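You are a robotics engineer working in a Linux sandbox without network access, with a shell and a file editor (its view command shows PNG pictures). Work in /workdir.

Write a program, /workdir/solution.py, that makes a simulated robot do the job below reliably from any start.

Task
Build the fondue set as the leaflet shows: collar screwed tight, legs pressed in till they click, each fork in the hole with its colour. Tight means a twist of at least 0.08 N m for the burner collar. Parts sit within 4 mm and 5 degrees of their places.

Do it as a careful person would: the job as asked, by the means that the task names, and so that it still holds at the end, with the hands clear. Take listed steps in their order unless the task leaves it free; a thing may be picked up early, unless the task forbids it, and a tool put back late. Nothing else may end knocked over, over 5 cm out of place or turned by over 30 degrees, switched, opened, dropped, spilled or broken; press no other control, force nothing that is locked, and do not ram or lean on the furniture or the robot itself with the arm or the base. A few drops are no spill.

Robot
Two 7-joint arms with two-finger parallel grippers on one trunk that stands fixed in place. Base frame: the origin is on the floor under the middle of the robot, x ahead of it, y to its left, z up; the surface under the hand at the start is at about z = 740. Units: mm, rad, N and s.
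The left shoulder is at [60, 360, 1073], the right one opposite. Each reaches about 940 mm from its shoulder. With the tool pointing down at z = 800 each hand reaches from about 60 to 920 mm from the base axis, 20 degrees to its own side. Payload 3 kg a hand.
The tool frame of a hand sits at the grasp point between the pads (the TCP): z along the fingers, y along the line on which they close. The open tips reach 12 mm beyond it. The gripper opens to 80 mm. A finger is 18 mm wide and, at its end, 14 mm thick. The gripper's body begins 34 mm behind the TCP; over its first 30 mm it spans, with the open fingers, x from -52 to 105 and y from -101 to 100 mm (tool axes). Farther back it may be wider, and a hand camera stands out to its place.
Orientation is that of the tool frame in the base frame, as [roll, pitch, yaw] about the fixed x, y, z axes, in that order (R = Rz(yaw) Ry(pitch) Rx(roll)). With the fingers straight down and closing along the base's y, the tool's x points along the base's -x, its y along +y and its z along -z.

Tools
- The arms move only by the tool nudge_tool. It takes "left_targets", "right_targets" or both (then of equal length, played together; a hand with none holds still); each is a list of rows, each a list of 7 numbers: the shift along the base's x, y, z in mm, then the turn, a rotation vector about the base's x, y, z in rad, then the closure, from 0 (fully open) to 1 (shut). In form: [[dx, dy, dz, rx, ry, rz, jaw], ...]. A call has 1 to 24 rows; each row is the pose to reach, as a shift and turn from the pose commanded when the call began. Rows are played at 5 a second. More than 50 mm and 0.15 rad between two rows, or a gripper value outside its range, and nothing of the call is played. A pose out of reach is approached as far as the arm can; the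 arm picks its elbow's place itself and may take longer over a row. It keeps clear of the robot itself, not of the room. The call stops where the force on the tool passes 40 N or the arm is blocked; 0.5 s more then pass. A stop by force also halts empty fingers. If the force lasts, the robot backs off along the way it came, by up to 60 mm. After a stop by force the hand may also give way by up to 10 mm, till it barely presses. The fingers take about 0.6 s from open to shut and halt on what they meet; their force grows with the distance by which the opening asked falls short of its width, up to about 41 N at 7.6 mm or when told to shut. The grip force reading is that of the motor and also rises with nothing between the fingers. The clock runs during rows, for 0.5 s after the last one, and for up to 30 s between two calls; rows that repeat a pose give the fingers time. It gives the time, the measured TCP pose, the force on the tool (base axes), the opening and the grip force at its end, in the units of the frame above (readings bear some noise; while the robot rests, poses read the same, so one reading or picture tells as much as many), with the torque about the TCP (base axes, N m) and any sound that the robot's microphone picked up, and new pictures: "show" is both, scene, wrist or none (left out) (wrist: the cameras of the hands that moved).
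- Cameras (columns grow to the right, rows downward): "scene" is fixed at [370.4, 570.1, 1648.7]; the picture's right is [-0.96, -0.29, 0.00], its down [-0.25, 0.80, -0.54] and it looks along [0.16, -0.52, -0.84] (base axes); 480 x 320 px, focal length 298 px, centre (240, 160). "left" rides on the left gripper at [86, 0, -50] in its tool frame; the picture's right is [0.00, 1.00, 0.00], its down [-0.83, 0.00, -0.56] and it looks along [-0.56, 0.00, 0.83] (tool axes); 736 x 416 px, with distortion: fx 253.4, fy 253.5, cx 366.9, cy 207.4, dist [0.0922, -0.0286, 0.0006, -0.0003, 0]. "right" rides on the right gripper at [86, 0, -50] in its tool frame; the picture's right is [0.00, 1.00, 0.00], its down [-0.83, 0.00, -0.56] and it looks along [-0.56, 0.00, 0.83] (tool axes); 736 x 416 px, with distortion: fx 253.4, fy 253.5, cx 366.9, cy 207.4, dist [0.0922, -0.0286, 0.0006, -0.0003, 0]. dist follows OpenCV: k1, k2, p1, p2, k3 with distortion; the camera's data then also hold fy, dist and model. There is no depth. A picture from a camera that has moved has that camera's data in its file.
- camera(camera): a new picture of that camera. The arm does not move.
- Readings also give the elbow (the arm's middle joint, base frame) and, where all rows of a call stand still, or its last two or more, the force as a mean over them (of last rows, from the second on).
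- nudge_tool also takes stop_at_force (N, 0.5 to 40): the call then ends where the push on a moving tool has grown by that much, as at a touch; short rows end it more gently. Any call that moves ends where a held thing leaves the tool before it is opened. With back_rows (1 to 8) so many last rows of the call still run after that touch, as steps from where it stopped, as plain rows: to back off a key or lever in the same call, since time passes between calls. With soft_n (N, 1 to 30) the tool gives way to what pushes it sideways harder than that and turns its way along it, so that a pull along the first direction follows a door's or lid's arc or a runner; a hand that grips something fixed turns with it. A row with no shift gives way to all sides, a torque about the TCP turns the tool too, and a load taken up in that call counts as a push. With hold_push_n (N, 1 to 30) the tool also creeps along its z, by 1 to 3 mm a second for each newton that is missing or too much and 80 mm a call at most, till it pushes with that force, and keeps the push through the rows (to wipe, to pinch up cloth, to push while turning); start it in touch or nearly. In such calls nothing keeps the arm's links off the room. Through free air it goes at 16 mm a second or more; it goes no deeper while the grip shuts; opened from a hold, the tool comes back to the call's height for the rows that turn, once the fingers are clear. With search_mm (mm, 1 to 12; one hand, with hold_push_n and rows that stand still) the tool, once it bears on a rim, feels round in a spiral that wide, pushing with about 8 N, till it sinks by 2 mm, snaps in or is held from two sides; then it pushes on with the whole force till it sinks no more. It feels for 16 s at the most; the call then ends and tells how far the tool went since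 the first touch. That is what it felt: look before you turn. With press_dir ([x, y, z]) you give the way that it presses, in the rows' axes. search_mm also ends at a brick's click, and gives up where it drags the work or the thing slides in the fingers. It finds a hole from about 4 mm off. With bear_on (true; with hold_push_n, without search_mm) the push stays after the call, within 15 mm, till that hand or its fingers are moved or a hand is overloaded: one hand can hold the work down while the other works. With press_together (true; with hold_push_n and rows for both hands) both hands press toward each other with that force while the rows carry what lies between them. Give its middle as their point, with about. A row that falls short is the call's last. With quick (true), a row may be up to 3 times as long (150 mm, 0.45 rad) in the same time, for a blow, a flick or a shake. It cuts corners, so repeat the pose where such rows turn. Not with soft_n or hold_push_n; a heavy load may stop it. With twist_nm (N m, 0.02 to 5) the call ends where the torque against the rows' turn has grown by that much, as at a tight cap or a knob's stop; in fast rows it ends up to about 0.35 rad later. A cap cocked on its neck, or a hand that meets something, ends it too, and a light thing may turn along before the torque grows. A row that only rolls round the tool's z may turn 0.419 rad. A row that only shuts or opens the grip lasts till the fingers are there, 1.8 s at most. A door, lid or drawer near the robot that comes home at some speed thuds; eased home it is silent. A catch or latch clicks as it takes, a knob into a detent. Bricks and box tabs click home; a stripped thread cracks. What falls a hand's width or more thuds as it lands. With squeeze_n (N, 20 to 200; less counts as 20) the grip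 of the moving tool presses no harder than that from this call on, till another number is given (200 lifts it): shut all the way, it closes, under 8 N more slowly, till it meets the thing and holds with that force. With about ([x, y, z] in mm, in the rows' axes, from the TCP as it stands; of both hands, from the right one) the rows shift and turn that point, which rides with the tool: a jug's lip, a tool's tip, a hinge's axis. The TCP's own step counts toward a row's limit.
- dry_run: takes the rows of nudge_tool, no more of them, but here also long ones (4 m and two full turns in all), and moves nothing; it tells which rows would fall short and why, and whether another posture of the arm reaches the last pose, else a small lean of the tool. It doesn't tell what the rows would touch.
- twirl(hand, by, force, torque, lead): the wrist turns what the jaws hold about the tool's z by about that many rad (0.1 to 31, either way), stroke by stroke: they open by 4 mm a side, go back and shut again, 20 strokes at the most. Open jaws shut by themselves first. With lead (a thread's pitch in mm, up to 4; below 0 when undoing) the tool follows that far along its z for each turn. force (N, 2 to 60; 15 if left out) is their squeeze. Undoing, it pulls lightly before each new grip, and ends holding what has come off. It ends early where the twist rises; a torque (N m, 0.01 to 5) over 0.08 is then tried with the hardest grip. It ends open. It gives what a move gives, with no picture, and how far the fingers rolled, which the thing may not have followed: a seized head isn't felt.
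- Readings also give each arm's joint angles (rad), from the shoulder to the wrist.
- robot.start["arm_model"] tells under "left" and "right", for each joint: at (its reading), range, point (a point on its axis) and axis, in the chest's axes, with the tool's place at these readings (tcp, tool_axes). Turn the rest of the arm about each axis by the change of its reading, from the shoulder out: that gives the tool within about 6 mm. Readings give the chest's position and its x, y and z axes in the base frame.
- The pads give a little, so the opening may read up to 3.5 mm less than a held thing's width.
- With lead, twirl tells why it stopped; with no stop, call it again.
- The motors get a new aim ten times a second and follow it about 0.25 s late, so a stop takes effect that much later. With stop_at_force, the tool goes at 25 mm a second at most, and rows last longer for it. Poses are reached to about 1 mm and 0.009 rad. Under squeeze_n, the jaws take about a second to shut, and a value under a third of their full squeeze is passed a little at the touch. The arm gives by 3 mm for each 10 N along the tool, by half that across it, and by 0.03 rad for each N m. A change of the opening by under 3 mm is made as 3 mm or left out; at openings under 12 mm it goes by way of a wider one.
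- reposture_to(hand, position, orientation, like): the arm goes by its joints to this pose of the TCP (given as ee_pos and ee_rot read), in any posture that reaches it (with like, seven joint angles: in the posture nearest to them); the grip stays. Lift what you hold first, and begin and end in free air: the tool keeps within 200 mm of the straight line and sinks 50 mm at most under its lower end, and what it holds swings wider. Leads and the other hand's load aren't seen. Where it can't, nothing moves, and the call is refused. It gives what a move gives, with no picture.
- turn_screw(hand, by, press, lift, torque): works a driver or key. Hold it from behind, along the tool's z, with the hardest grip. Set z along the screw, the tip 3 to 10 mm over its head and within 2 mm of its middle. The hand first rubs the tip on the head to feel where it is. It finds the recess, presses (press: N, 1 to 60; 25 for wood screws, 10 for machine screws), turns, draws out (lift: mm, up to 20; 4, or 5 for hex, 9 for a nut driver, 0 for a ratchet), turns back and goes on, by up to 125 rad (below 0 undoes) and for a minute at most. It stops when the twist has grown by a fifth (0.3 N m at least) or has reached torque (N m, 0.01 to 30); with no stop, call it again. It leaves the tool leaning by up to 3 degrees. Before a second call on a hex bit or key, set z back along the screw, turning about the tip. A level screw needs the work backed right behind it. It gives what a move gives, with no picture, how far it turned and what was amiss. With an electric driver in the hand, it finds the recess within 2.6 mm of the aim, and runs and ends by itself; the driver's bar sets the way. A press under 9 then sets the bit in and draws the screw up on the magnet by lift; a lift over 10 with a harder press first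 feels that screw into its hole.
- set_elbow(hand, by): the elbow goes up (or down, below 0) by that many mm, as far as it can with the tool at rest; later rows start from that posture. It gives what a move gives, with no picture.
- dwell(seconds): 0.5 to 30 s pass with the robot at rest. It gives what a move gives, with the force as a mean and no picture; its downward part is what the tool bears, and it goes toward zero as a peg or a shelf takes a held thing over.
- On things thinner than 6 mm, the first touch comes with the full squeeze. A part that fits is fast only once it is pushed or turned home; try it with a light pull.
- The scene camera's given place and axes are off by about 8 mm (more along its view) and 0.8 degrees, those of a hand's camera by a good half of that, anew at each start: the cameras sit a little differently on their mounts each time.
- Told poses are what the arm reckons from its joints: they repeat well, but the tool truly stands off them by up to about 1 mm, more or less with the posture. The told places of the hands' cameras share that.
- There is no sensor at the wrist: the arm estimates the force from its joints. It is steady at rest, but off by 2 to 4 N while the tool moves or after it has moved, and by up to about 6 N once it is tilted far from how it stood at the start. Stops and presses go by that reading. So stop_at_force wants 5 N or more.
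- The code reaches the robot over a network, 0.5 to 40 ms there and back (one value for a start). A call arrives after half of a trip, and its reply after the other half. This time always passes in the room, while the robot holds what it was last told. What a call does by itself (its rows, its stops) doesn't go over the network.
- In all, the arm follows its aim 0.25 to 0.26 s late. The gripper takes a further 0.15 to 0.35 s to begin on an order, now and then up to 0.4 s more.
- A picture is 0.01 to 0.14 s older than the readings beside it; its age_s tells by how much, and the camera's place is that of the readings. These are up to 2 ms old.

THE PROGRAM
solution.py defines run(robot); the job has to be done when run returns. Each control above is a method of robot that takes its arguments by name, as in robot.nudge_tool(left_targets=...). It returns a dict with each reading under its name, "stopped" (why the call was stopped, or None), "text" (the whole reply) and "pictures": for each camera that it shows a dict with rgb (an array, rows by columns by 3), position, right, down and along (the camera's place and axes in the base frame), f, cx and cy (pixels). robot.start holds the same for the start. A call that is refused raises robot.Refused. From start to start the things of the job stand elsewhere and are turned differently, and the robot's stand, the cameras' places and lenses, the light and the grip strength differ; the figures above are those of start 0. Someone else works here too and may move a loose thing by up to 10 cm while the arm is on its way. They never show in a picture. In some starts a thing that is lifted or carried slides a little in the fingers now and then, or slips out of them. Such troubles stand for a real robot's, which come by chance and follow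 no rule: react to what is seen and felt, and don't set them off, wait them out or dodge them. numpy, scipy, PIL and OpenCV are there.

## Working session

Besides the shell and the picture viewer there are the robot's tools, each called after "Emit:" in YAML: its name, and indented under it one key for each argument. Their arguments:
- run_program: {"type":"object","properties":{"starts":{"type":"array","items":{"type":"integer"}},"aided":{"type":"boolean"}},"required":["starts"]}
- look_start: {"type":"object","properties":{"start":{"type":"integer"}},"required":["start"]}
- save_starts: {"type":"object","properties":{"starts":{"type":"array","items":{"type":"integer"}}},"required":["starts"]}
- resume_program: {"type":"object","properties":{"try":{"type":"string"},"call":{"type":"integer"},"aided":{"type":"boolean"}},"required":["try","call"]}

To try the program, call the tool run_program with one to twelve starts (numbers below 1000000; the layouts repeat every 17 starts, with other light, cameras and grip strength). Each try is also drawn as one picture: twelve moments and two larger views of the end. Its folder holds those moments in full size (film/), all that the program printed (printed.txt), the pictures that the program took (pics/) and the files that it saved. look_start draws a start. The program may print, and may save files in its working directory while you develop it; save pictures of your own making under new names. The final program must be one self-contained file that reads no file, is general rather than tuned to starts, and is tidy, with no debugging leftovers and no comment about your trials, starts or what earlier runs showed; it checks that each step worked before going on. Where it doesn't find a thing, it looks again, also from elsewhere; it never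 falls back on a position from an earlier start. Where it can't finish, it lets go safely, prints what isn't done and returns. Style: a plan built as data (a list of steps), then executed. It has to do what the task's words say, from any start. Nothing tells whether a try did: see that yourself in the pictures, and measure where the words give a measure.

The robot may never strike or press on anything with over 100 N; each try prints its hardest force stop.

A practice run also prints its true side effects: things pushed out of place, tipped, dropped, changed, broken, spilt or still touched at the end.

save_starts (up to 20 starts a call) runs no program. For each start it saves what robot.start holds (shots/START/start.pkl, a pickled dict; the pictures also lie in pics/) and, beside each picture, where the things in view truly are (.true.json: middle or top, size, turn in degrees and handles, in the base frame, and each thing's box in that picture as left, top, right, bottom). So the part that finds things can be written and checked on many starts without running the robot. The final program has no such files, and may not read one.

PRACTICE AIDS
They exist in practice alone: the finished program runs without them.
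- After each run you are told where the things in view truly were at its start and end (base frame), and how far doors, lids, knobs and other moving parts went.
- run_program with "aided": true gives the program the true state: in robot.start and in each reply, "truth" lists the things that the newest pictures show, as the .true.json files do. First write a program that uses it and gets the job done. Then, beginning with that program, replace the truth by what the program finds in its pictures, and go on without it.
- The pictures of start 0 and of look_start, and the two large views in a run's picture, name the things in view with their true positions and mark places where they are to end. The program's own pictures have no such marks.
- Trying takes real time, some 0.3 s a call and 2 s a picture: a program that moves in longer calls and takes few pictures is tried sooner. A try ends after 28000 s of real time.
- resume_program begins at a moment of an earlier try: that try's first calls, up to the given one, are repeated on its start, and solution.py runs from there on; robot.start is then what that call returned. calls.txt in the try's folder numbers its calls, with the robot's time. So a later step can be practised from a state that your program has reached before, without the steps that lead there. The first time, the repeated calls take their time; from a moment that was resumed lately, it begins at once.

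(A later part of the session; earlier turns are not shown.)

```bash
cd /workdir; ls runs | tail -8; for s in 30 31 32 33; do echo "== $s"; grep -E 'DROP|RESULT|!!|found again|rescue|fallen' runs/025_start$s/log.txt | cut -c1-220; done
```

```text
024_start15
024_start16
024_start21
024_start27
025_start30
025_start31
025_start32
025_start33
== 30
[84] DROP burner bowl at [ 568. -256.  839.]
[85] !! mishap: it slipped out of the fingers
[94]     fallen burner bowl 2 160 0.30 [ 549. -231.  757.] 2 (3.3, [550.0, -231.0, 760.0], 7)
[98]     fallen burner bowl 3 30 0.30 [ 551. -231.  759.] 5 (1.2, [550.0, -231.0, 760.0], 7)
[98]   found again burner bowl [ 550.7 -231.1  758.9] lean 6 board [-127. -139.   -7.] (1.3, [550.0, -231.0, 760.0], 7)
[121] RESULT ok burner bowl
[129] !! mishap: it is not where it was
[145]     fallen fuel cup 2 160 0.40 [ 477. -507.  757.] 3 (1.8, [477.0, -508.0, 756.0], 0)
[154]     fallen fuel cup 3 30 0.40 [ 476. -507.  757.] 3 (1.9, [477.0, -508.0, 756.0], 0)
[154]   found again fuel cup [ 476.4 -506.8  758.5] lean 4 board [-215. -411.   -7.] (2.8, [477.0, -508.0, 756.0], 0)
[179] RESULT ok fuel cup
[200] RESULT ok burner collar
[213] DROP snuffer at [ 533. -212.  826.]
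[214] !! mishap: it slipped out of the fingers
[226]     fallen snuffer 2 160 0.32 [ 499. -242.  753.] 1 (0.9, [499.0, -241.0, 753.0], 0)
[230]     fallen snuffer 3 30 0.33 [ 499. -242.  753.] 1 (0.8, [499.0, -241.0, 753.0], 0)
[230]   found again snuffer [ 498.7 -241.4  753.6] lean 0 board [-179. -147.  -12.] (0.8, [499.0, -241.0, 753.0], 0)
[254] RESULT ok snuffer
[340] DROP stand leg at [642. -30. 891.]
[341] !! mishap: it slipped out of the fingers
[350]     fallen stand leg 2 160 0.04 [698. -90. 806.] 50 None
[358]     fallen stand leg 4 160 0.05 [692. -98. 815.] 132 None
[365]     fallen stand leg 2 160 0.09 [ 709. -100.  799.] 128 None
[369]     fallen stand leg 3 30 0.02 [722. -73. 773.] 93 None
[383]     fallen stand leg 2 160 0.06 [504. -36. 748.] 90 None
[398]     fallen stand leg 2 160 0.11 [695. -56. 772.] 90 None
[403]     fallen stand leg 3 30 0.12 [696. -57. 773.] 90 None
[403]   found again stand leg [695.9 -57.1 773.1] lean 90 board [27. 27.  7.] None
[403]   rescue stand leg
[448]     fallen stand leg 2 160 0.33 [612. 141. 747.] 89 None
[452]     fallen stand leg 3 30 0.32 [612. 141. 747.] 89 None
[452]   found again stand leg [612.4 141.1 747. ] lean 90 board [-46. 229. -19.] None
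[478] !! mishap: it needs a better grip
[503] !! mishap: it does not click
[572] !! mishap: it does not go in
[594] !! mishap: it does not go in
[594] RESULT FAILED stand leg it does not go in
[631] RESULT ok stand leg
[655] RESULT ok stand leg
[667] DROP stand leg at [ 628. -133.  891.]
[668] !! mishap: it slipped out of the fingers
[675]     fallen stand leg 2 160 0.18 [ 611. -196.  772.] 88 None
[679]     fallen stand leg 3 30 0.20 [ 610. -196.  774.] 90 None
[679]   found again stand leg [ 609.6 -196.3  773.7] lean 90 board [ -67. -107.    8.] None
[710] !! mishap: it needs a better grip
[734] RESULT ok stand leg
[762] RESULT ok pickle bowl
[775] DROP pickle bowl at [ 788. -196.  849.]
[776] !! mishap: it slipped out of the fingers
[782]     fallen pickle bowl 2 160 0.07 [ 843. -250.  768.] 79 (2.6, [843.0, -249.0, 765.0], 84)
[786]     fallen pickle bowl 3 30 0.07 [ 842. -249.  767.] 82 (2.6, [843.0, -249.0, 765.0], 84)
[792]     fallen pickle bowl 4 160 0.07 [ 843. -249.  767.] 80 (2.4, [843.0, -249.0, 765.0], 84)
[796]     fallen pickle bowl 5 30 0.08 [ 842. -249.  767.] 81 (2.2, [843.0, -249.0, 765.0], 84)
[805]     fallen pickle bowl 2 160 0.05 [ 840. -248.  768.] 82 (4.6, [843.0, -249.0, 765.0], 84)
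[814]     fallen pickle bowl 2 160 0.10 [ 841. -249.  767.] 87 (2.7, [843.0, -249.0, 765.0], 84)
[817]     fallen pickle bowl 3 30 0.12 [ 843. -248.  767.] 81 (1.8, [843.0, -249.0, 765.0], 84)
[817]   found again pickle bowl [ 842.7 -248.2  767.8] lean 81 board [ 164. -171.    1.] (2.9, [843.0, -249.0, 765.0], 84)
[817]   rescue pickle bowl
[855]     fallen pickle bowl 2 160 0.43 [ 711. -343.  761.] 1 (1.2, [711.0, -344.0, 761.0], 0)
[859]     fallen pickle bowl 3 30 0.41 [ 711. -343.  761.] 0 (1.4, [711.0, -344.0, 761.0], 0)
[859]   found again pickle bowl [ 711.1 -342.5  761.6] lean 0 board [  27. -259.   -4.] (1.6, [711.0, -344.0, 761.0], 0)
[880] RESULT ok pickle bowl
[902] RESULT ok pickle bowl
[931] RESULT ok fork rail
[944] DROP purple fork at [621. 282. 805.]
[945] !! mishap: it slipped out of the fingers
[955]     fallen purple fork 2 160 0.34 [649. 287. 758.] 81 (0.8, [650.0, 287.0, 758.0], 81)
[959]     fallen purple fork 3 30 0.34 [649. 287. 759.] 81 (1.6, [650.0, 287.0, 758.0], 81)
[959]   found again purple fork [648.8 287.4 759.7] lean 82 board [ -3. 374.  -7.] (2.1, [650.0, 287.0, 758.0], 81)
[1002] RESULT ok purple fork
[1015] DROP white fork at [548. 231. 805.]
[1016] !! mishap: it slipped out of the fingers
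[1025]     fallen white fork 2 160 0.26 [570. 233. 763.] 92 (0.9, [569.0, 233.0, 763.0], 92)
[1029]     fallen white fork 3 30 0.31 [570. 233. 763.] 92 (0.8, [569.0, 233.0, 763.0], 92)
[1029]   found again white fork [569.8 233.  763. ] lean 92 board [-85. 324.  -3.] (0.8, [569.0, 233.0, 763.0], 92)
[1071] RESULT ok white fork
[1087] DROP blue fork at [617. 314. 804.]
[1088] !! mishap: it slipped out of the fingers
[1096]     fallen blue fork 2 160 0.40 [641. 322. 759.] 81 (0.7, [640.0, 322.0, 759.0], 81)
[1100]     fallen blue fork 3 30 0.39 [641. 322. 759.] 81 (0.7, [640.0, 322.0, 759.0], 81)
[1100]   found again blue fork [640.6 321.7 760.1] lean 81 board [ -9. 409.  -6.] (1.3, [640.0, 322.0, 759.0], 81)
[1141] RESULT ok blue fork
[1157] DROP green fork at [ 505.  218. 1007.]
[1158] !! mishap: it slipped out of the fingers
[1171]     fallen green fork 2 160 0.31 [545. 227. 765.] 89 (2.6, [547.0, 226.0, 763.0], 92)
[1175]     fallen green fork 3 30 0.32 [548. 226. 762.] 91 (1.5, [547.0, 226.0, 763.0], 92)
[1175]   found again green fork [547.6 225.7 761.6] lean 91 board [-108.  318.   -4.] (1.5, [547.0, 226.0, 763.0], 92)
[1218] RESULT ok green fork
[1234] DROP yellow fork at [494. 221. 825.]
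[1235] !! mishap: it slipped out of the fingers
[1245]     fallen yellow fork 2 160 0.32 [526. 196. 759.] 81 (0.9, [525.0, 196.0, 759.0], 81)
[1249]     fallen yellow fork 3 30 0.30 [526. 196. 759.] 81 (0.7, [525.0, 196.0, 759.0], 81)
[1249]   found again yellow fork [525.6 195.8 760.1] lean 81 board [-131.  289.   -6.] (1.3, [525.0, 196.0, 759.0], 81)
[1289] RESULT ok yellow fork
[1303] DROP red fork at [503. 280. 896.]
[1304] !! mishap: it slipped out of the fingers
[1316]     fallen red fork 2 160 0.33 [537. 274. 762.] 91 (0.7, [536.0, 274.0, 762.0], 92)
[1320]     fallen red fork 3 30 0.34 [537. 273. 761.] 91 (1.6, [536.0, 274.0, 762.0], 92)
[1320]   found again red fork [537.  273.2 761. ] lean 91 board [-116.  366.   -5.] (1.6, [536.0, 274.0, 762.0], 92)
[1366] RESULT ok red fork
== 31
[100] RESULT ok burner bowl
[121] RESULT ok fuel cup
[143] RESULT ok burner collar
[158] DROP snuffer at [523. -52. 828.]
[159] !! mishap: it slipped out of the fingers
[166]     fallen snuffer 2 160 0.27 [489. -48. 753.] 3 (0.7, [489.0, -47.0, 753.0], 0)
[170]     fallen snuffer 3 30 0.27 [489. -48. 753.] 2 (0.9, [489.0, -47.0, 753.0], 0)
[170]   found again snuffer [489.1 -47.2 753.4] lean 0 board [-143.    8.  -13.] (0.5, [489.0, -47.0, 753.0], 0)
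[199] RESULT ok snuffer
[283] RESULT ok stand leg
[306] DROP stand leg at [614. -56. 921.]
[307] !! mishap: it slipped out of the fingers
[317]     fallen stand leg 2 160 0.00 [462. 103. 865.] 120 None
[325]     fallen stand leg 4 160 0.01 [464. 101. 867.] 119 None
[334]     fallen stand leg 2 160 0.01 [ 621. -242.  747.] 89 None
[341]     fallen stand leg 2 160 0.06 [ 906. -139.  825.] 89 None
[346]     fallen stand leg 3 30 0.05 [ 908. -153.  823.] 88 None
[359]     fallen stand leg 2 160 0.05 [489. 108. 747.] 90 None
[368]     fallen stand leg 2 160 0.08 [601. 233. 764.] 90 None
[377]     fallen stand leg 3 30 0.10 [602. 245. 761.] 94 None
[377]   found again stand leg [602.4 245.4 761.3] lean 95 board [-42. 306.  -4.] None
[377]   rescue stand leg
[381] !! mishap: it is not where it was
[388]     fallen stand leg 2 160 0.07 [487.  92. 745.] 91 None
[391]     fallen stand leg 3 30 0.10 [488.  98. 743.] 91 None
[391]   found again stand leg [488.2  98.1 747.7] lean 91 board [-150.  154.  -18.] None
[391]   rescue stand leg
[391] !! mishap: no hand can take it
[391]   rescue stand leg
[391] !! mishap: no hand can take it
[391]   rescue stand leg
[391] !! mishap: no hand can take it
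[391] RESULT FAILED stand leg no hand can take it
[412] DROP stand leg at [588. -15. 891.]
[413] !! mishap: it slipped out of the fingers
[431]     fallen stand leg 2 160 0.03 [588. -15. 808.] 0 None
[446]     fallen stand leg 4 160 0.03 [588. -15. 807.] 0 None
[465]     fallen stand leg 2 160 0.27 [589. -15. 811.] 0 None
[475]     fallen stand leg 3 30 0.20 [589. -15. 811.] 0 None
[475]   found again stand leg [588.5 -15.  810.9] lean 0 board [-45.  45.  45.] None
[491] RESULT ok stand leg
[511] DROP stand leg at [ 584. -106.  892.]
[512] !! mishap: it slipped out of the fingers
[530]     fallen stand leg 2 160 0.02 [ 665. -245.  746.] 89 None
[538]     fallen stand leg 4 160 0.02 [ 664. -245.  746.] 89 None
[546]     fallen stand leg 2 160 0.08 [ 603. -243.  747.] 89 None
[549]     fallen stand leg 3 30 0.09 [ 574. -242.  746.] 90 None
[558]     fallen stand leg 2 160 0.06 [ 745. -107.  746.] 91 None
[567]     fallen stand leg 2 160 0.11 [ 365. -319.  746.] 87 None
[571]     fallen stand leg 3 30 0.15 [ 364. -343.  746.] 91 None
[571]   found again stand leg [ 364.2 -342.5  747.9] lean 92 board [-255. -291.  -18.] None
[587] !! mishap: it is not where it was
[609]     fallen stand leg 2 160 0.13 [ 364. -344.  745.] 89 None
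[619]     fallen stand leg 3 30 0.12 [ 364. -368.  745.] 88 None
[619]   found again stand leg [ 364.  -368.   747.9] lean 88 board [-255. -317.  -18.] None
[631] !! mishap: the fingers missed it
[649]     fallen stand leg 2 160 0.15 [ 365. -458.  746.] 88 None
[661]     fallen stand leg 3 30 0.15 [ 366. -486.  746.] 85 None
[661]   found again stand leg [ 365.6 -485.5  750.4] lean 85 board [-248. -434.  -16.] None
[679] !! mishap: the fingers missed it
[693]     fallen stand leg 2 160 0.14 [ 363. -517.  749.] 87 None
[697]     fallen stand leg 3 30 0.13 [ 364. -495.  749.] 87 None
[697]   found again stand leg [ 363.6 -495.4  748.8] lean 87 board [-250. -444.  -18.] None
[707] !! mishap: the fingers missed it
[707] RESULT FAILED stand leg the fingers missed it
[727] DROP pickle bowl at [ 598. -248.  848.]
[728] !! mishap: it slipped out of the fingers
[744]     fallen pickle bowl 2 160 0.23 [ 580. -277.  762.] 0 (1.1, [581.0, -278.0, 761.0], 0)
[754]     fallen pickle bowl 3 30 0.24 [ 581. -277.  762.] 0 (1.5, [581.0, -278.0, 761.0], 0)
[754]   found again pickle bowl [ 580.5 -277.1  761.4] lean 0 board [ -42. -217.   -5.] (1.2, [581.0, -278.0, 761.0], 0)
[777] RESULT ok pickle bowl
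[796] RESULT ok pickle bowl
[817] DROP pickle bowl at [652. -17. 958.]
[818] !! mishap: it slipped out of the fingers
[838]     fallen pickle bowl 2 160 0.04 [681. 145. 773.] 89 (13.2, [686.0, 154.0, 765.0], 85)
[846]     fallen pickle bowl 4 160 0.05 [685. 151. 768.] 91 (4.2, [686.0, 154.0, 765.0], 85)
[853]     fallen pickle bowl 2 160 0.02 [839.  55. 766.] 11 (182.6, [686.0, 154.0, 765.0], 85)
[864]     fallen pickle bowl 2 160 0.04 [ 537. -229.  795.] 88 (98.2, [627.0, -196.0, 775.0], 0)
[877]     fallen pickle bowl 2 160 0.21 [686. 154. 766.] 87 (0.9, [686.0, 154.0, 765.0], 85)
[881]     fallen pickle bowl 3 30 0.17 [686. 155. 766.] 86 (1.8, [686.0, 154.0, 765.0], 85)
[881]   found again pickle bowl [685.7 155.1 768.2] lean 87 board [ 45. 219.   3.] (3.4, [686.0, 154.0, 765.0], 85)
[881]   rescue pickle bowl
[914]     fallen pickle bowl 2 160 0.43 [735. 211. 761.] 3 (0.9, [735.0, 210.0, 761.0], 0)
[918]     fallen pickle bowl 3 30 0.42 [734. 211. 761.] 1 (1.2, [735.0, 210.0, 761.0], 0)
[918]   found again pickle bowl [733.9 211.3 761.4] lean 0 board [ 91. 277.  -4.] (1.7, [735.0, 210.0, 761.0], 0)
[941] RESULT ok pickle bowl
[958] DROP fork rail at [548. 430. 862.]
[959] !! mishap: it slipped out of the fingers
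[967]     fallen fork rail 2 160 0.43 [542. 452. 763.] 0 (1.0, [542.0, 452.0, 762.0], 0)
[972]     fallen fork rail 3 30 0.45 [542. 452. 763.] 0 (1.0, [542.0, 452.0, 762.0], 0)
[972]   found again fork rail [541.9 451.9 762.9] lean 0 board [-111.  509.   -4.] (0.9, [542.0, 452.0, 762.0], 0)
[1005] RESULT ok fork rail
[1064] RESULT ok purple fork
[1077] !! mishap: it slipped out of the fingers
[1094]     fallen white fork 2 160 0.23 [543. 254. 760.] 90 (0.4, [543.0, 254.0, 760.0], 90)
[1098]     fallen white fork 3 30 0.26 [543. 254. 760.] 89 (0.4, [543.0, 254.0, 760.0], 90)
[1098]   found again white fork [543.1 254.1 759.6] lean 90 board [-101.  312.   -7.] (0.4, [543.0, 254.0, 760.0], 90)
[1161] RESULT ok white fork
[1177] DROP blue fork at [525. 349. 906.]
[1178] !! mishap: it slipped out of the fingers
[1186]     fallen blue fork 2 160 0.34 [567. 347. 762.] 92 (0.5, [567.0, 347.0, 762.0], 92)
[1191]     fallen blue fork 3 30 0.36 [567. 347. 763.] 92 (0.8, [567.0, 347.0, 762.0], 92)
[1191]   found again blue fork [567.1 347.1 762.8] lean 92 board [-81. 406.  -4.] (0.8, [567.0, 347.0, 762.0], 92)
[1233] RESULT ok blue fork
[1247] DROP green fork at [509. 235. 983.]
[1248] !! mishap: it slipped out of the fingers
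[1258]     fallen green fork 2 160 0.30 [537. 220. 761.] 88 (8.5, [533.0, 217.0, 754.0], 84)
[1262]     fallen green fork 3 30 0.26 [537. 220. 762.] 88 (9.0, [533.0, 217.0, 754.0], 84)
[1262]   found again green fork [536.7 220.3 761.6] lean 89 board [-106.  278.   -5.] (9.0, [533.0, 217.0, 754.0], 84)
[1304] RESULT ok green fork
[1318] !! mishap: it slipped out of the fingers
[1327]     fallen yellow fork 2 160 0.26 [582. 387. 763.] 89 (2.9, [582.0, 386.0, 760.0], 90)
[1337]     fallen yellow fork 3 30 0.30 [582. 386. 760.] 90 (0.6, [582.0, 386.0, 760.0], 90)
[1337]   found again yellow fork [582.1 385.6 760.4] lean 90 board [-68. 445.  -6.] (0.6, [582.0, 386.0, 760.0], 90)
[1355] DROP yellow fork at [542. 322. 899.]
[1356] !! mishap: it slipped out of the fingers
[1365]     fallen yellow fork 2 160 0.30 [570. 315. 769.] 89 (5.9, [568.0, 312.0, 764.0], 91)
[1369]     fallen yellow fork 3 30 0.30 [566. 310. 759.] 86 (5.5, [568.0, 312.0, 764.0], 91)
[1369]   found again yellow fork [565.8 310.4 759.2] lean 87 board [-81. 369.  -7.] (5.5, [568.0, 312.0, 764.0], 91)
[1409] RESULT ok yellow fork
[1426] DROP red fork at [493. 220. 902.]
[1427] !! mishap: it slipped out of the fingers
[1435]     fallen red fork 2 160 0.31 [522. 199. 751.] 89 (1.2, [522.0, 198.0, 751.0], 90)
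[1440]     fallen red fork 3 30 0.31 [522. 198. 750.] 89 (0.9, [522.0, 198.0, 751.0], 90)
[1440]   found again red fork [522.  198.3 750.2] lean 89 board [-120.  256.  -16.] (0.9, [522.0, 198.0, 751.0], 90)
[1450] !! mishap: it slipped out of the fingers
[1457]     fallen red fork 2 160 0.36 [522. 200. 751.] 89 (0.5, [522.0, 200.0, 751.0], 90)
[1462]     fallen red fork 3 30 0.35 [521. 200. 750.] 89 (1.4, [522.0, 200.0, 751.0], 90)
< truncated lines 240-245 >
...1 (0.9, [483.0, -447.0, 756.0], 0)
[111]     fallen fuel cup 3 30 0.38 [ 483. -447.  757.] 1 (0.8, [483.0, -447.0, 756.0], 0)
[111]   found again fuel cup [ 483.6 -447.1  757.1] lean 0 board [-183. -311.   -9.] (1.2, [483.0, -447.0, 756.0], 0)
[136] RESULT ok fuel cup
[158] RESULT ok burner collar
[178] RESULT ok snuffer
[277] DROP stand leg at [705. -87. 891.]
[278] !! mishap: it slipped out of the fingers
[287]     fallen stand leg 2 160 0.07 [ 694. -122.  800.] 50 None
[293]     fallen stand leg 3 30 0.06 [ 704. -128.  775.] 87 None
[299]     fallen stand leg 4 160 0.07 [ 693. -122.  801.] 48 None
[304]     fallen stand leg 5 30 0.06 [ 705. -129.  772.] 89 None
[311]     fallen stand leg 2 160 0.08 [ 707. -123.  773.] 89 None
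[317]     fallen stand leg 3 30 0.10 [ 707. -119.  768.] 91 None
[317]   found again stand leg [ 706.5 -118.6  768.1] lean 92 board [46. 14.  2.] None
[317]   rescue stand leg
[317] !! mishap: no hand can take it
[317]   rescue stand leg
[317] !! mishap: no hand can take it
[317]   rescue stand leg
[317] !! mishap: no hand can take it
[317]   rescue stand leg
[317] !! mishap: no hand can take it
[317] RESULT FAILED stand leg no hand can take it
[338] DROP stand leg at [ 624. -118.  921.]
[339] !! mishap: it slipped out of the fingers
[349]     fallen stand leg 2 160 0.08 [ 619. -116.  776.] 84 None
[353]     fallen stand leg 3 30 0.09 [ 619. -116.  776.] 85 None
[365]     fallen stand leg 4 160 0.07 [ 619. -116.  776.] 84 None
[369]     fallen stand leg 5 30 0.08 [ 619. -116.  776.] 85 None
[375]     fallen stand leg 2 160 0.14 [418. -36. 747.] 88 None
[382]     fallen stand leg 3 30 0.00
[396]     fallen stand leg 2 160 0.08 [502. -34. 745.] 87 None
[406]     fallen stand leg 3 30 0.10 [502. -34. 745.] 90 None
[416]     fallen stand leg 2 160 0.04 [771. -39. 747.] 91 None
[430]     fallen stand leg 2 160 0.04 [770. -25. 745.] 88 None
[446]     fallen stand leg 2 160 0.03 [ 650. -310.  747.] 89 None
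[455]     fallen stand leg 2 160 0.04 [ 940. -354.  807.] 135 None
[465]     fallen stand leg 2 160 0.05 [448. 222. 780.] 53 None
[472]     fallen stand leg 2 160 0.05 [793. 166. 745.] 88 None
[487]     fallen stand leg 2 160 0.14 [ 414. -612.  746.] 86 None
[490]     fallen stand leg 3 30 0.06 [ 414. -612.  746.] 85 None
[501]     fallen stand leg 2 160 0.00
[501] !! mishap: the stand leg cannot be found
[501] RESULT FAILED stand leg the stand leg cannot be found
[524] !! mishap: the right arm fell short
[536] RESULT ok stand leg
[558] RESULT ok stand leg
[577] RESULT ok pickle bowl
[597] RESULT ok pickle bowl
[618] RESULT ok pickle bowl
[637] DROP fork rail at [738. 184. 864.]
[638] !! mishap: it slipped out of the fingers
[645]     fallen fork rail 2 160 0.29 [747. 212. 763.] 0 (1.0, [747.0, 212.0, 762.0], 0)
[650]     fallen fork rail 3 30 0.33 [747. 212. 763.] 0 (0.9, [747.0, 212.0, 762.0], 0)
[650]   found again fork rail [746.8 211.7 763.1] lean 0 board [ 92. 344.  -4.] (1.1, [747.0, 212.0, 762.0], 0)
[673] RESULT ok fork rail
[689] DROP purple fork at [602. 253. 805.]
[690] !! mishap: it slipped out of the fingers
[698]     fallen purple fork 2 160 0.30 [626. 249. 776.] 102 (1.5, [626.0, 249.0, 777.0], 104)
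[702]     fallen purple fork 3 30 0.29 [626. 248. 775.] 102 (1.6, [626.0, 249.0, 777.0], 104)
[702]   found again purple fork [626.  248.5 775.5] lean 103 board [-28. 382.   9.] (1.6, [626.0, 249.0, 777.0], 104)
[763] RESULT ok purple fork
[779] DROP white fork at [636. 182. 806.]
[780] !! mishap: it slipped out of the fingers
[788]     fallen white fork 2 160 0.27 [670. 179. 758.] 83 (1.1, [669.0, 179.0, 757.0], 82)
[792]     fallen white fork 3 30 0.33 [667. 177. 753.] 80 (4.5, [669.0, 179.0, 757.0], 82)
[792]   found again white fork [667.3 176.8 761.8] lean 80 board [ 12. 310.  -5.] (5.5, [669.0, 179.0, 757.0], 82)
[836] RESULT ok white fork
[853] DROP blue fork at [512. 256. 907.]
[854] !! mishap: it slipped out of the fingers
[860]     fallen blue fork 2 160 0.26 [551. 246. 764.] 90 (1.1, [552.0, 245.0, 764.0], 91)
[864]     fallen blue fork 3 30 0.28 [552. 246. 763.] 89 (1.4, [552.0, 245.0, 764.0], 91)
[864]   found again blue fork [552.1 245.7 762.8] lean 89 board [-102.  381.   -4.] (1.4, [552.0, 245.0, 764.0], 91)
[910] RESULT ok blue fork
[949] RESULT ok green fork
[964] DROP yellow fork at [520. 224. 898.]
[965] !! mishap: it slipped out of the fingers
[972]     fallen yellow fork 2 160 0.27 [559. 222. 764.] 96 (0.8, [559.0, 222.0, 765.0], 97)
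[977]     fallen yellow fork 3 30 0.26 [559. 223. 765.] 96 (0.8, [559.0, 222.0, 765.0], 97)
[977]   found again yellow fork [558.7 222.5 764.6] lean 97 board [-95. 358.  -2.] (0.8, [559.0, 222.0, 765.0], 97)
[1019] RESULT ok yellow fork
[1035] DROP red fork at [504. 182. 913.]
[1036] !! mishap: it slipped out of the fingers
[1044]     fallen red fork 2 160 0.36 [539. 159. 751.] 89 (0.7, [539.0, 159.0, 751.0], 90)
[1048]     fallen red fork 3 30 0.35 [538. 159. 750.] 88 (1.7, [539.0, 159.0, 751.0], 90)
[1048]   found again red fork [538.1 159.  746.8] lean 88 board [-117.  295.  -20.] (4.3, [539.0, 159.0, 751.0], 90)
[1048]   rescue red fork
[1048] !! mishap: no hand can take it
[1048]   rescue red fork
[1048] !! mishap: no hand can take it
[1048]   rescue red fork
[1048] !! mishap: no hand can take it
[1048]   rescue red fork
[1048] !! mishap: no hand can take it
[1048] RESULT FAILED red fork no hand can take it
== 33
[91] RESULT ok burner bowl
[113] RESULT ok fuel cup
[134] RESULT ok burner collar
[155] RESULT ok snuffer
[199] RESULT ok stand leg
[213] DROP stand leg at [ 655. -120.  922.]
[214] !! mishap: it slipped out of the fingers
[221]     fallen stand leg 2 160 0.15 [ 754. -239.  745.] 87 None
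[230]     fallen stand leg 3 30 0.10 [ 754. -228.  747.] 90 None
[240]     fallen stand leg 4 160 0.16 [755.   6. 749.] 87 None
[253]     fallen stand leg 5 30 0.12 [755.   2. 748.] 88 None
[253]   found again stand leg [754.7   1.6 747.3] lean 89 board [114. 103. -18.] None
[253]   rescue stand leg
[253] !! mishap: no hand can take it
[253]   rescue stand leg
[253] !! mishap: no hand can take it
[253]   rescue stand leg
[253] !! mishap: no hand can take it
[253]   rescue stand leg
[253] !! mishap: no hand can take it
[253] RESULT FAILED stand leg no hand can take it
[274] DROP stand leg at [518.  31. 890.]
[275] !! mishap: it slipped out of the fingers
[291]     fallen stand leg 2 160 0.15 [517. -22. 770.] 82 None
[305]     fallen stand leg 3 30 0.13 [518. -22. 770.] 82 None
[305]   found again stand leg [517.6 -21.9 770.4] lean 83 board [-123.   80.    4.] None
[311] !! mishap: the fingers met something
[322]     fallen stand leg 2 160 0.09 [518. -21. 769.] 81 None
[327]     fallen stand leg 3 30 0.09 [518. -21. 769.] 81 None
[333]     fallen stand leg 4 160 0.09 [518. -21. 769.] 82 None
[338]     fallen stand leg 5 30 0.09 [518. -21. 769.] 81 None
[348]     fallen stand leg 2 160 0.07 [526. -26. 771.] 82 None
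[353]     fallen stand leg 3 30 0.08 [518. -21. 769.] 83 None
[374]     fallen stand leg 2 160 0.15 [517. -22. 771.] 82 None
[388]     fallen stand leg 3 30 0.16 [517. -22. 771.] 82 None
[388]   found again stand leg [517.5 -22.  770.9] lean 83 board [-123.   80.    5.] None
[402] !! mishap: the fingers met something
[420]     fallen stand leg 2 160 0.09 [517. -22. 770.] 80 None
[424]     fallen stand leg 3 30 0.10 [518. -21. 770.] 82 (134.0, [489.0, 106.0, 800.0], 0)
[424]   found again stand leg [517.8 -21.2 769.7] lean 83 board [-123.   81.    4.] (134.0, [489.0, 106.0, 800.0], 0)
[430] !! mishap: the fingers met something
[442]     fallen stand leg 2 160 0.09 [517. -21. 769.] 97 None
[446]     fallen stand leg 3 30 0.11 [518. -21. 769.] 82 (134.1, [489.0, 106.0, 800.0], 0)
[446]   found again stand leg [518.  -21.3 769.5] lean 83 board [-123.   81.    4.] (134.1, [489.0, 106.0, 800.0], 0)
[461] !! mishap: the fingers met something
[461] RESULT FAILED stand leg the fingers met something
[483] DROP stand leg at [ 580. -108.  891.]
[484] !! mishap: it slipped out of the fingers
[493]     fallen stand leg 2 160 0.03 [ 569. -114.  787.] 98 None
[501]     fallen stand leg 4 160 0.03 [ 565. -105.  787.] 88 None
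[508]     fallen stand leg 2 160 0.05 [516. -33. 781.] 82 None
[521]     fallen stand leg 2 160 0.04 [619. 274. 766.] 89 None
[541]     fallen stand leg 2 160 0.08 [ 754. -234.  745.] 89 None
[545]     fallen stand leg 3 30 0.07 [ 754. -228.  745.] 92 None
[556]     fallen stand leg 2 160 0.02 [ 643. -279.  745.] 89 None
[567]     fallen stand leg 2 160 0.07 [649. 252. 759.] 72 None
[570]     fallen stand leg 3 30 0.02 [647. 270. 763.] 87 None
[586]     fallen stand leg 2 160 0.06 [ 754. -245.  746.] 89 None
[597]     fallen stand leg 2 160 0.14 [412. 219. 748.] 91 None
[602]     fallen stand leg 3 30 0.14 [413. 243. 744.] 88 None
[602]   found again stand leg [413.4 242.9 747.5] lean 89 board [-227.  345.  -18.] None
[607] !! mishap: it is not where it was
[615]     fallen stand leg 2 160 0.12 [413. 242. 744.] 90 None
[620]     fallen stand leg 3 30 0.09 [413. 242. 744.] 90 None
[629]     fallen stand leg 4 160 0.09 [413. 242. 744.] 90 None
[635]     fallen stand leg 5 30 0.08 [413. 241. 744.] 90 None
[645]     fallen stand leg 2 160 0.08 [411. 242. 744.] 89 None
[648]     fallen stand leg 3 30 0.08 [410. 242. 751.] 90 None
[659]     fallen stand leg 2 160 0.17 [413. 242. 747.] 94 None
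[664]     fallen stand leg 3 30 0.15 [413. 241. 743.] 89 None
[664]   found again stand leg [413.1 241.5 746.9] lean 89 board [-227.  344.  -19.] None
[679] !! mishap: it is not where it was
[698]     fallen stand leg 2 160 0.09 [412. 243. 742.] 87 None
[703]     fallen stand leg 3 30 0.06 [414. 242. 745.] 90 None
[710]     fallen stand leg 4 160 0.08 [414. 245. 744.] 90 None
[715]     fallen stand leg 5 30 0.09 [412. 246. 742.] 90 None
[724]     fallen stand leg 2 160 0.10 [410. 242. 742.] 88 None
[727]     fallen stand leg 3 30 0.10 [411. 243. 743.] 87 None
[738]     fallen stand leg 2 160 0.17 [413. 240. 749.] 93 None
[743]     fallen stand leg 3 30 0.15 [414. 242. 744.] 88 None
[743]   found again stand leg [413.6 242.5 747.3] lean 89 board [-227.  345.  -18.] None
[761] !! mishap: the fingers missed it
[780]     fallen stand leg 2 160 0.12 [412. 243. 743.] 88 None
[786]     fallen stand leg 3 30 0.10 [413. 243. 743.] 89 None
[794]     fallen stand leg 4 160 0.13 [413. 243. 743.] 89 None
[800]     fallen stand leg 5 30 0.11 [413. 242. 743.] 89 None
[800]   found again stand leg [412.6 242.2 746.8] lean 89 board [-228.  344.  -19.] None
[818] !! mishap: the fingers missed it
[818] RESULT FAILED stand leg the fingers missed it
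[839] DROP pickle bowl at [ 641. -237.  848.]
[840] !! mishap: it slipped out of the fingers
[850]     fallen pickle bowl 2 160 0.15 [ 641. -237.  775.] 5 (0.4, [641.0, -237.0, 775.0], 0)
[854]     fallen pickle bowl 3 30 0.18 [ 641. -236.  775.] 1 (0.9, [641.0, -237.0, 775.0], 0)
[854]   found again pickle bowl [ 640.8 -236.1  774.9] lean 2 board [  -0. -134.    9.] (0.9, [641.0, -237.0, 775.0], 0)
[858] RESULT ok pickle bowl
[865] !! mishap: it is not where it was
[876]     fallen pickle bowl 2 160 0.37 [ 821. -173.  761.] 0 (0.6, [822.0, -173.0, 761.0], 0)
[880]     fallen pickle bowl 3 30 0.37 [ 821. -172.  762.] 3 (1.6, [822.0, -173.0, 761.0], 0)
[880]   found again pickle bowl [ 820.6 -172.5  762.8] lean 4 board [179. -71.  -3.] (2.3, [822.0, -173.0, 761.0], 0)
[896] DROP pickle bowl at [ 709. -236.  852.]
[897] !! mishap: it slipped out of the fingers
[906]     fallen pickle bowl 2 160 0.08 [ 705. -238.  777.] 10 (7.4, [708.0, -237.0, 783.0], 26)
[911]     fallen pickle bowl 3 30 0.05 [ 704. -238.  774.] 2 (10.0, [708.0, -237.0, 783.0], 26)
[917]     fallen pickle bowl 4 160 0.06 [ 704. -238.  772.] 3 (11.6, [708.0, -237.0, 783.0], 26)
[927]     fallen pickle bowl 2 160 0.12 [ 706. -242.  771.] 1 (12.8, [708.0, -237.0, 783.0], 26)
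[931]     fallen pickle bowl 3 30 0.10 [ 705. -241.  773.] 4 (11.5, [708.0, -237.0, 783.0], 26)
[931]   found again pickle bowl [ 705.2 -240.9  772.6] lean 4 board [  64. -139.    7.] (11.5, [708.0, -237.0, 783.0], 26)
[937] !! mishap: it is not where it was
[948]     fallen pickle bowl 2 160 0.18 [ 706. -235.  777.] 7 (1.0, [707.0, -235.0, 778.0], 9)
[952]     fallen pickle bowl 3 30 0.17 [ 707. -235.  777.] 9 (0.8, [707.0, -235.0, 778.0], 9)
[952]   found again pickle bowl [ 706.9 -235.4  777.4] lean 10 board [  66. -133.   11.] (0.8, [707.0, -235.0, 778.0], 9)
[977] RESULT ok pickle bowl
[1006] RESULT ok pickle bowl
[1028] RESULT ok fork rail
[1042] DROP purple fork at [534. 434. 805.]
[1043] !! mishap: it slipped out of the fingers
[1055]     fallen purple fork 2 160 0.37 [581. 436. 743.] 85 (4.1, [582.0, 439.0, 746.0], 90)
[1059]     fallen purple fork 3 30 0.32 [583. 438. 745.] 89 (1.6, [582.0, 439.0, 746.0], 90)
[1059]   found again purple fork [582.8 438.  746.4] lean 89 board [-56. 540. -20.] (1.3, [582.0, 439.0, 746.0], 90)
[1101] RESULT ok purple fork
[1118] DROP white fork at [625. 187. 806.]
[1119] !! mishap: it slipped out of the fingers
[1130]     fallen white fork 2 160 0.23 [675. 147. 758.] 79 (1.3, [676.0, 148.0, 759.0], 81)
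[1134]     fallen white fork 3 30 0.25 [675. 146. 758.] 80 (2.3, [676.0, 148.0, 759.0], 81)
[1134]   found again white fork [675.  146.4 761.8] lean 80 board [ 35. 248.  -4.] (3.4, [676.0, 148.0, 759.0], 81)
[1173] RESULT ok white fork
[1200] DROP blue fork at [532. 455. 791.]
[1201] !! mishap: it slipped out of the fingers
[1214]     fallen blue fork 2 160 0.28 [577. 455. 747.] 89 (1.2, [577.0, 455.0, 746.0], 90)
[1218]     fallen blue fork 3 30 0.26 [577. 451. 742.] 87 (5.5, [577.0, 455.0, 746.0], 90)
[1218]   found again blue fork [577.4 451.4 747.5] lean 88 board [-62. 553. -18.] (3.9, [577.0, 455.0, 746.0], 90)
[1228] !! mishap: the fingers met something
[1238]     fallen blue fork 2 160 0.29 [577. 455. 747.] 90 (0.8, [577.0, 455.0, 746.0], 90)
[1243]     fallen blue fork 3 30 0.30 [577. 455. 747.] 89 (0.7, [577.0, 455.0, 746.0], 90)
[1243]   found again blue fork [576.7 454.8 746.5] lean 90 board [-63. 557. -19.] (0.6, [577.0, 455.0, 746.0], 90)
[1298] RESULT ok blue fork
[1313] DROP green fork at [541. 194. 992.]
[1314] !! mishap: it slipped out of the fingers
[1321]     fallen green fork 2 160 0.31 [585. 161. 752.] 89 (2.0, [586.0, 160.0, 751.0], 90)
[1325]     fallen green fork 3 30 0.29 [586. 160. 754.] 92 (3.4, [586.0, 160.0, 751.0], 90)
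[1325]   found again green fork [586.3 159.8 752. ] lean 93 board [-54. 262. -14.] (1.1, [586.0, 160.0, 751.0], 90)
[1383] RESULT ok green fork
[1398] DROP yellow fork at [534. 258. 907.]
[1399] !! mishap: it slipped out of the fingers
[1408]     fallen yellow fork 2 160 0.24 [452. 206. 746.] 89 (1.3, [453.0, 206.0, 746.0], 90)
[1413]     fallen yellow fork 3 30 0.27 [452. 205. 746.] 89 (0.8, [453.0, 206.0, 746.0], 90)
[1413]   found again yellow fork [452.5 205.5 746.5] lean 90 board [-187.  308.  -20.] (0.9, [453.0, 206.0, 746.0], 90)
[1457] RESULT ok yellow fork
[1508] RESULT ok red fork
```

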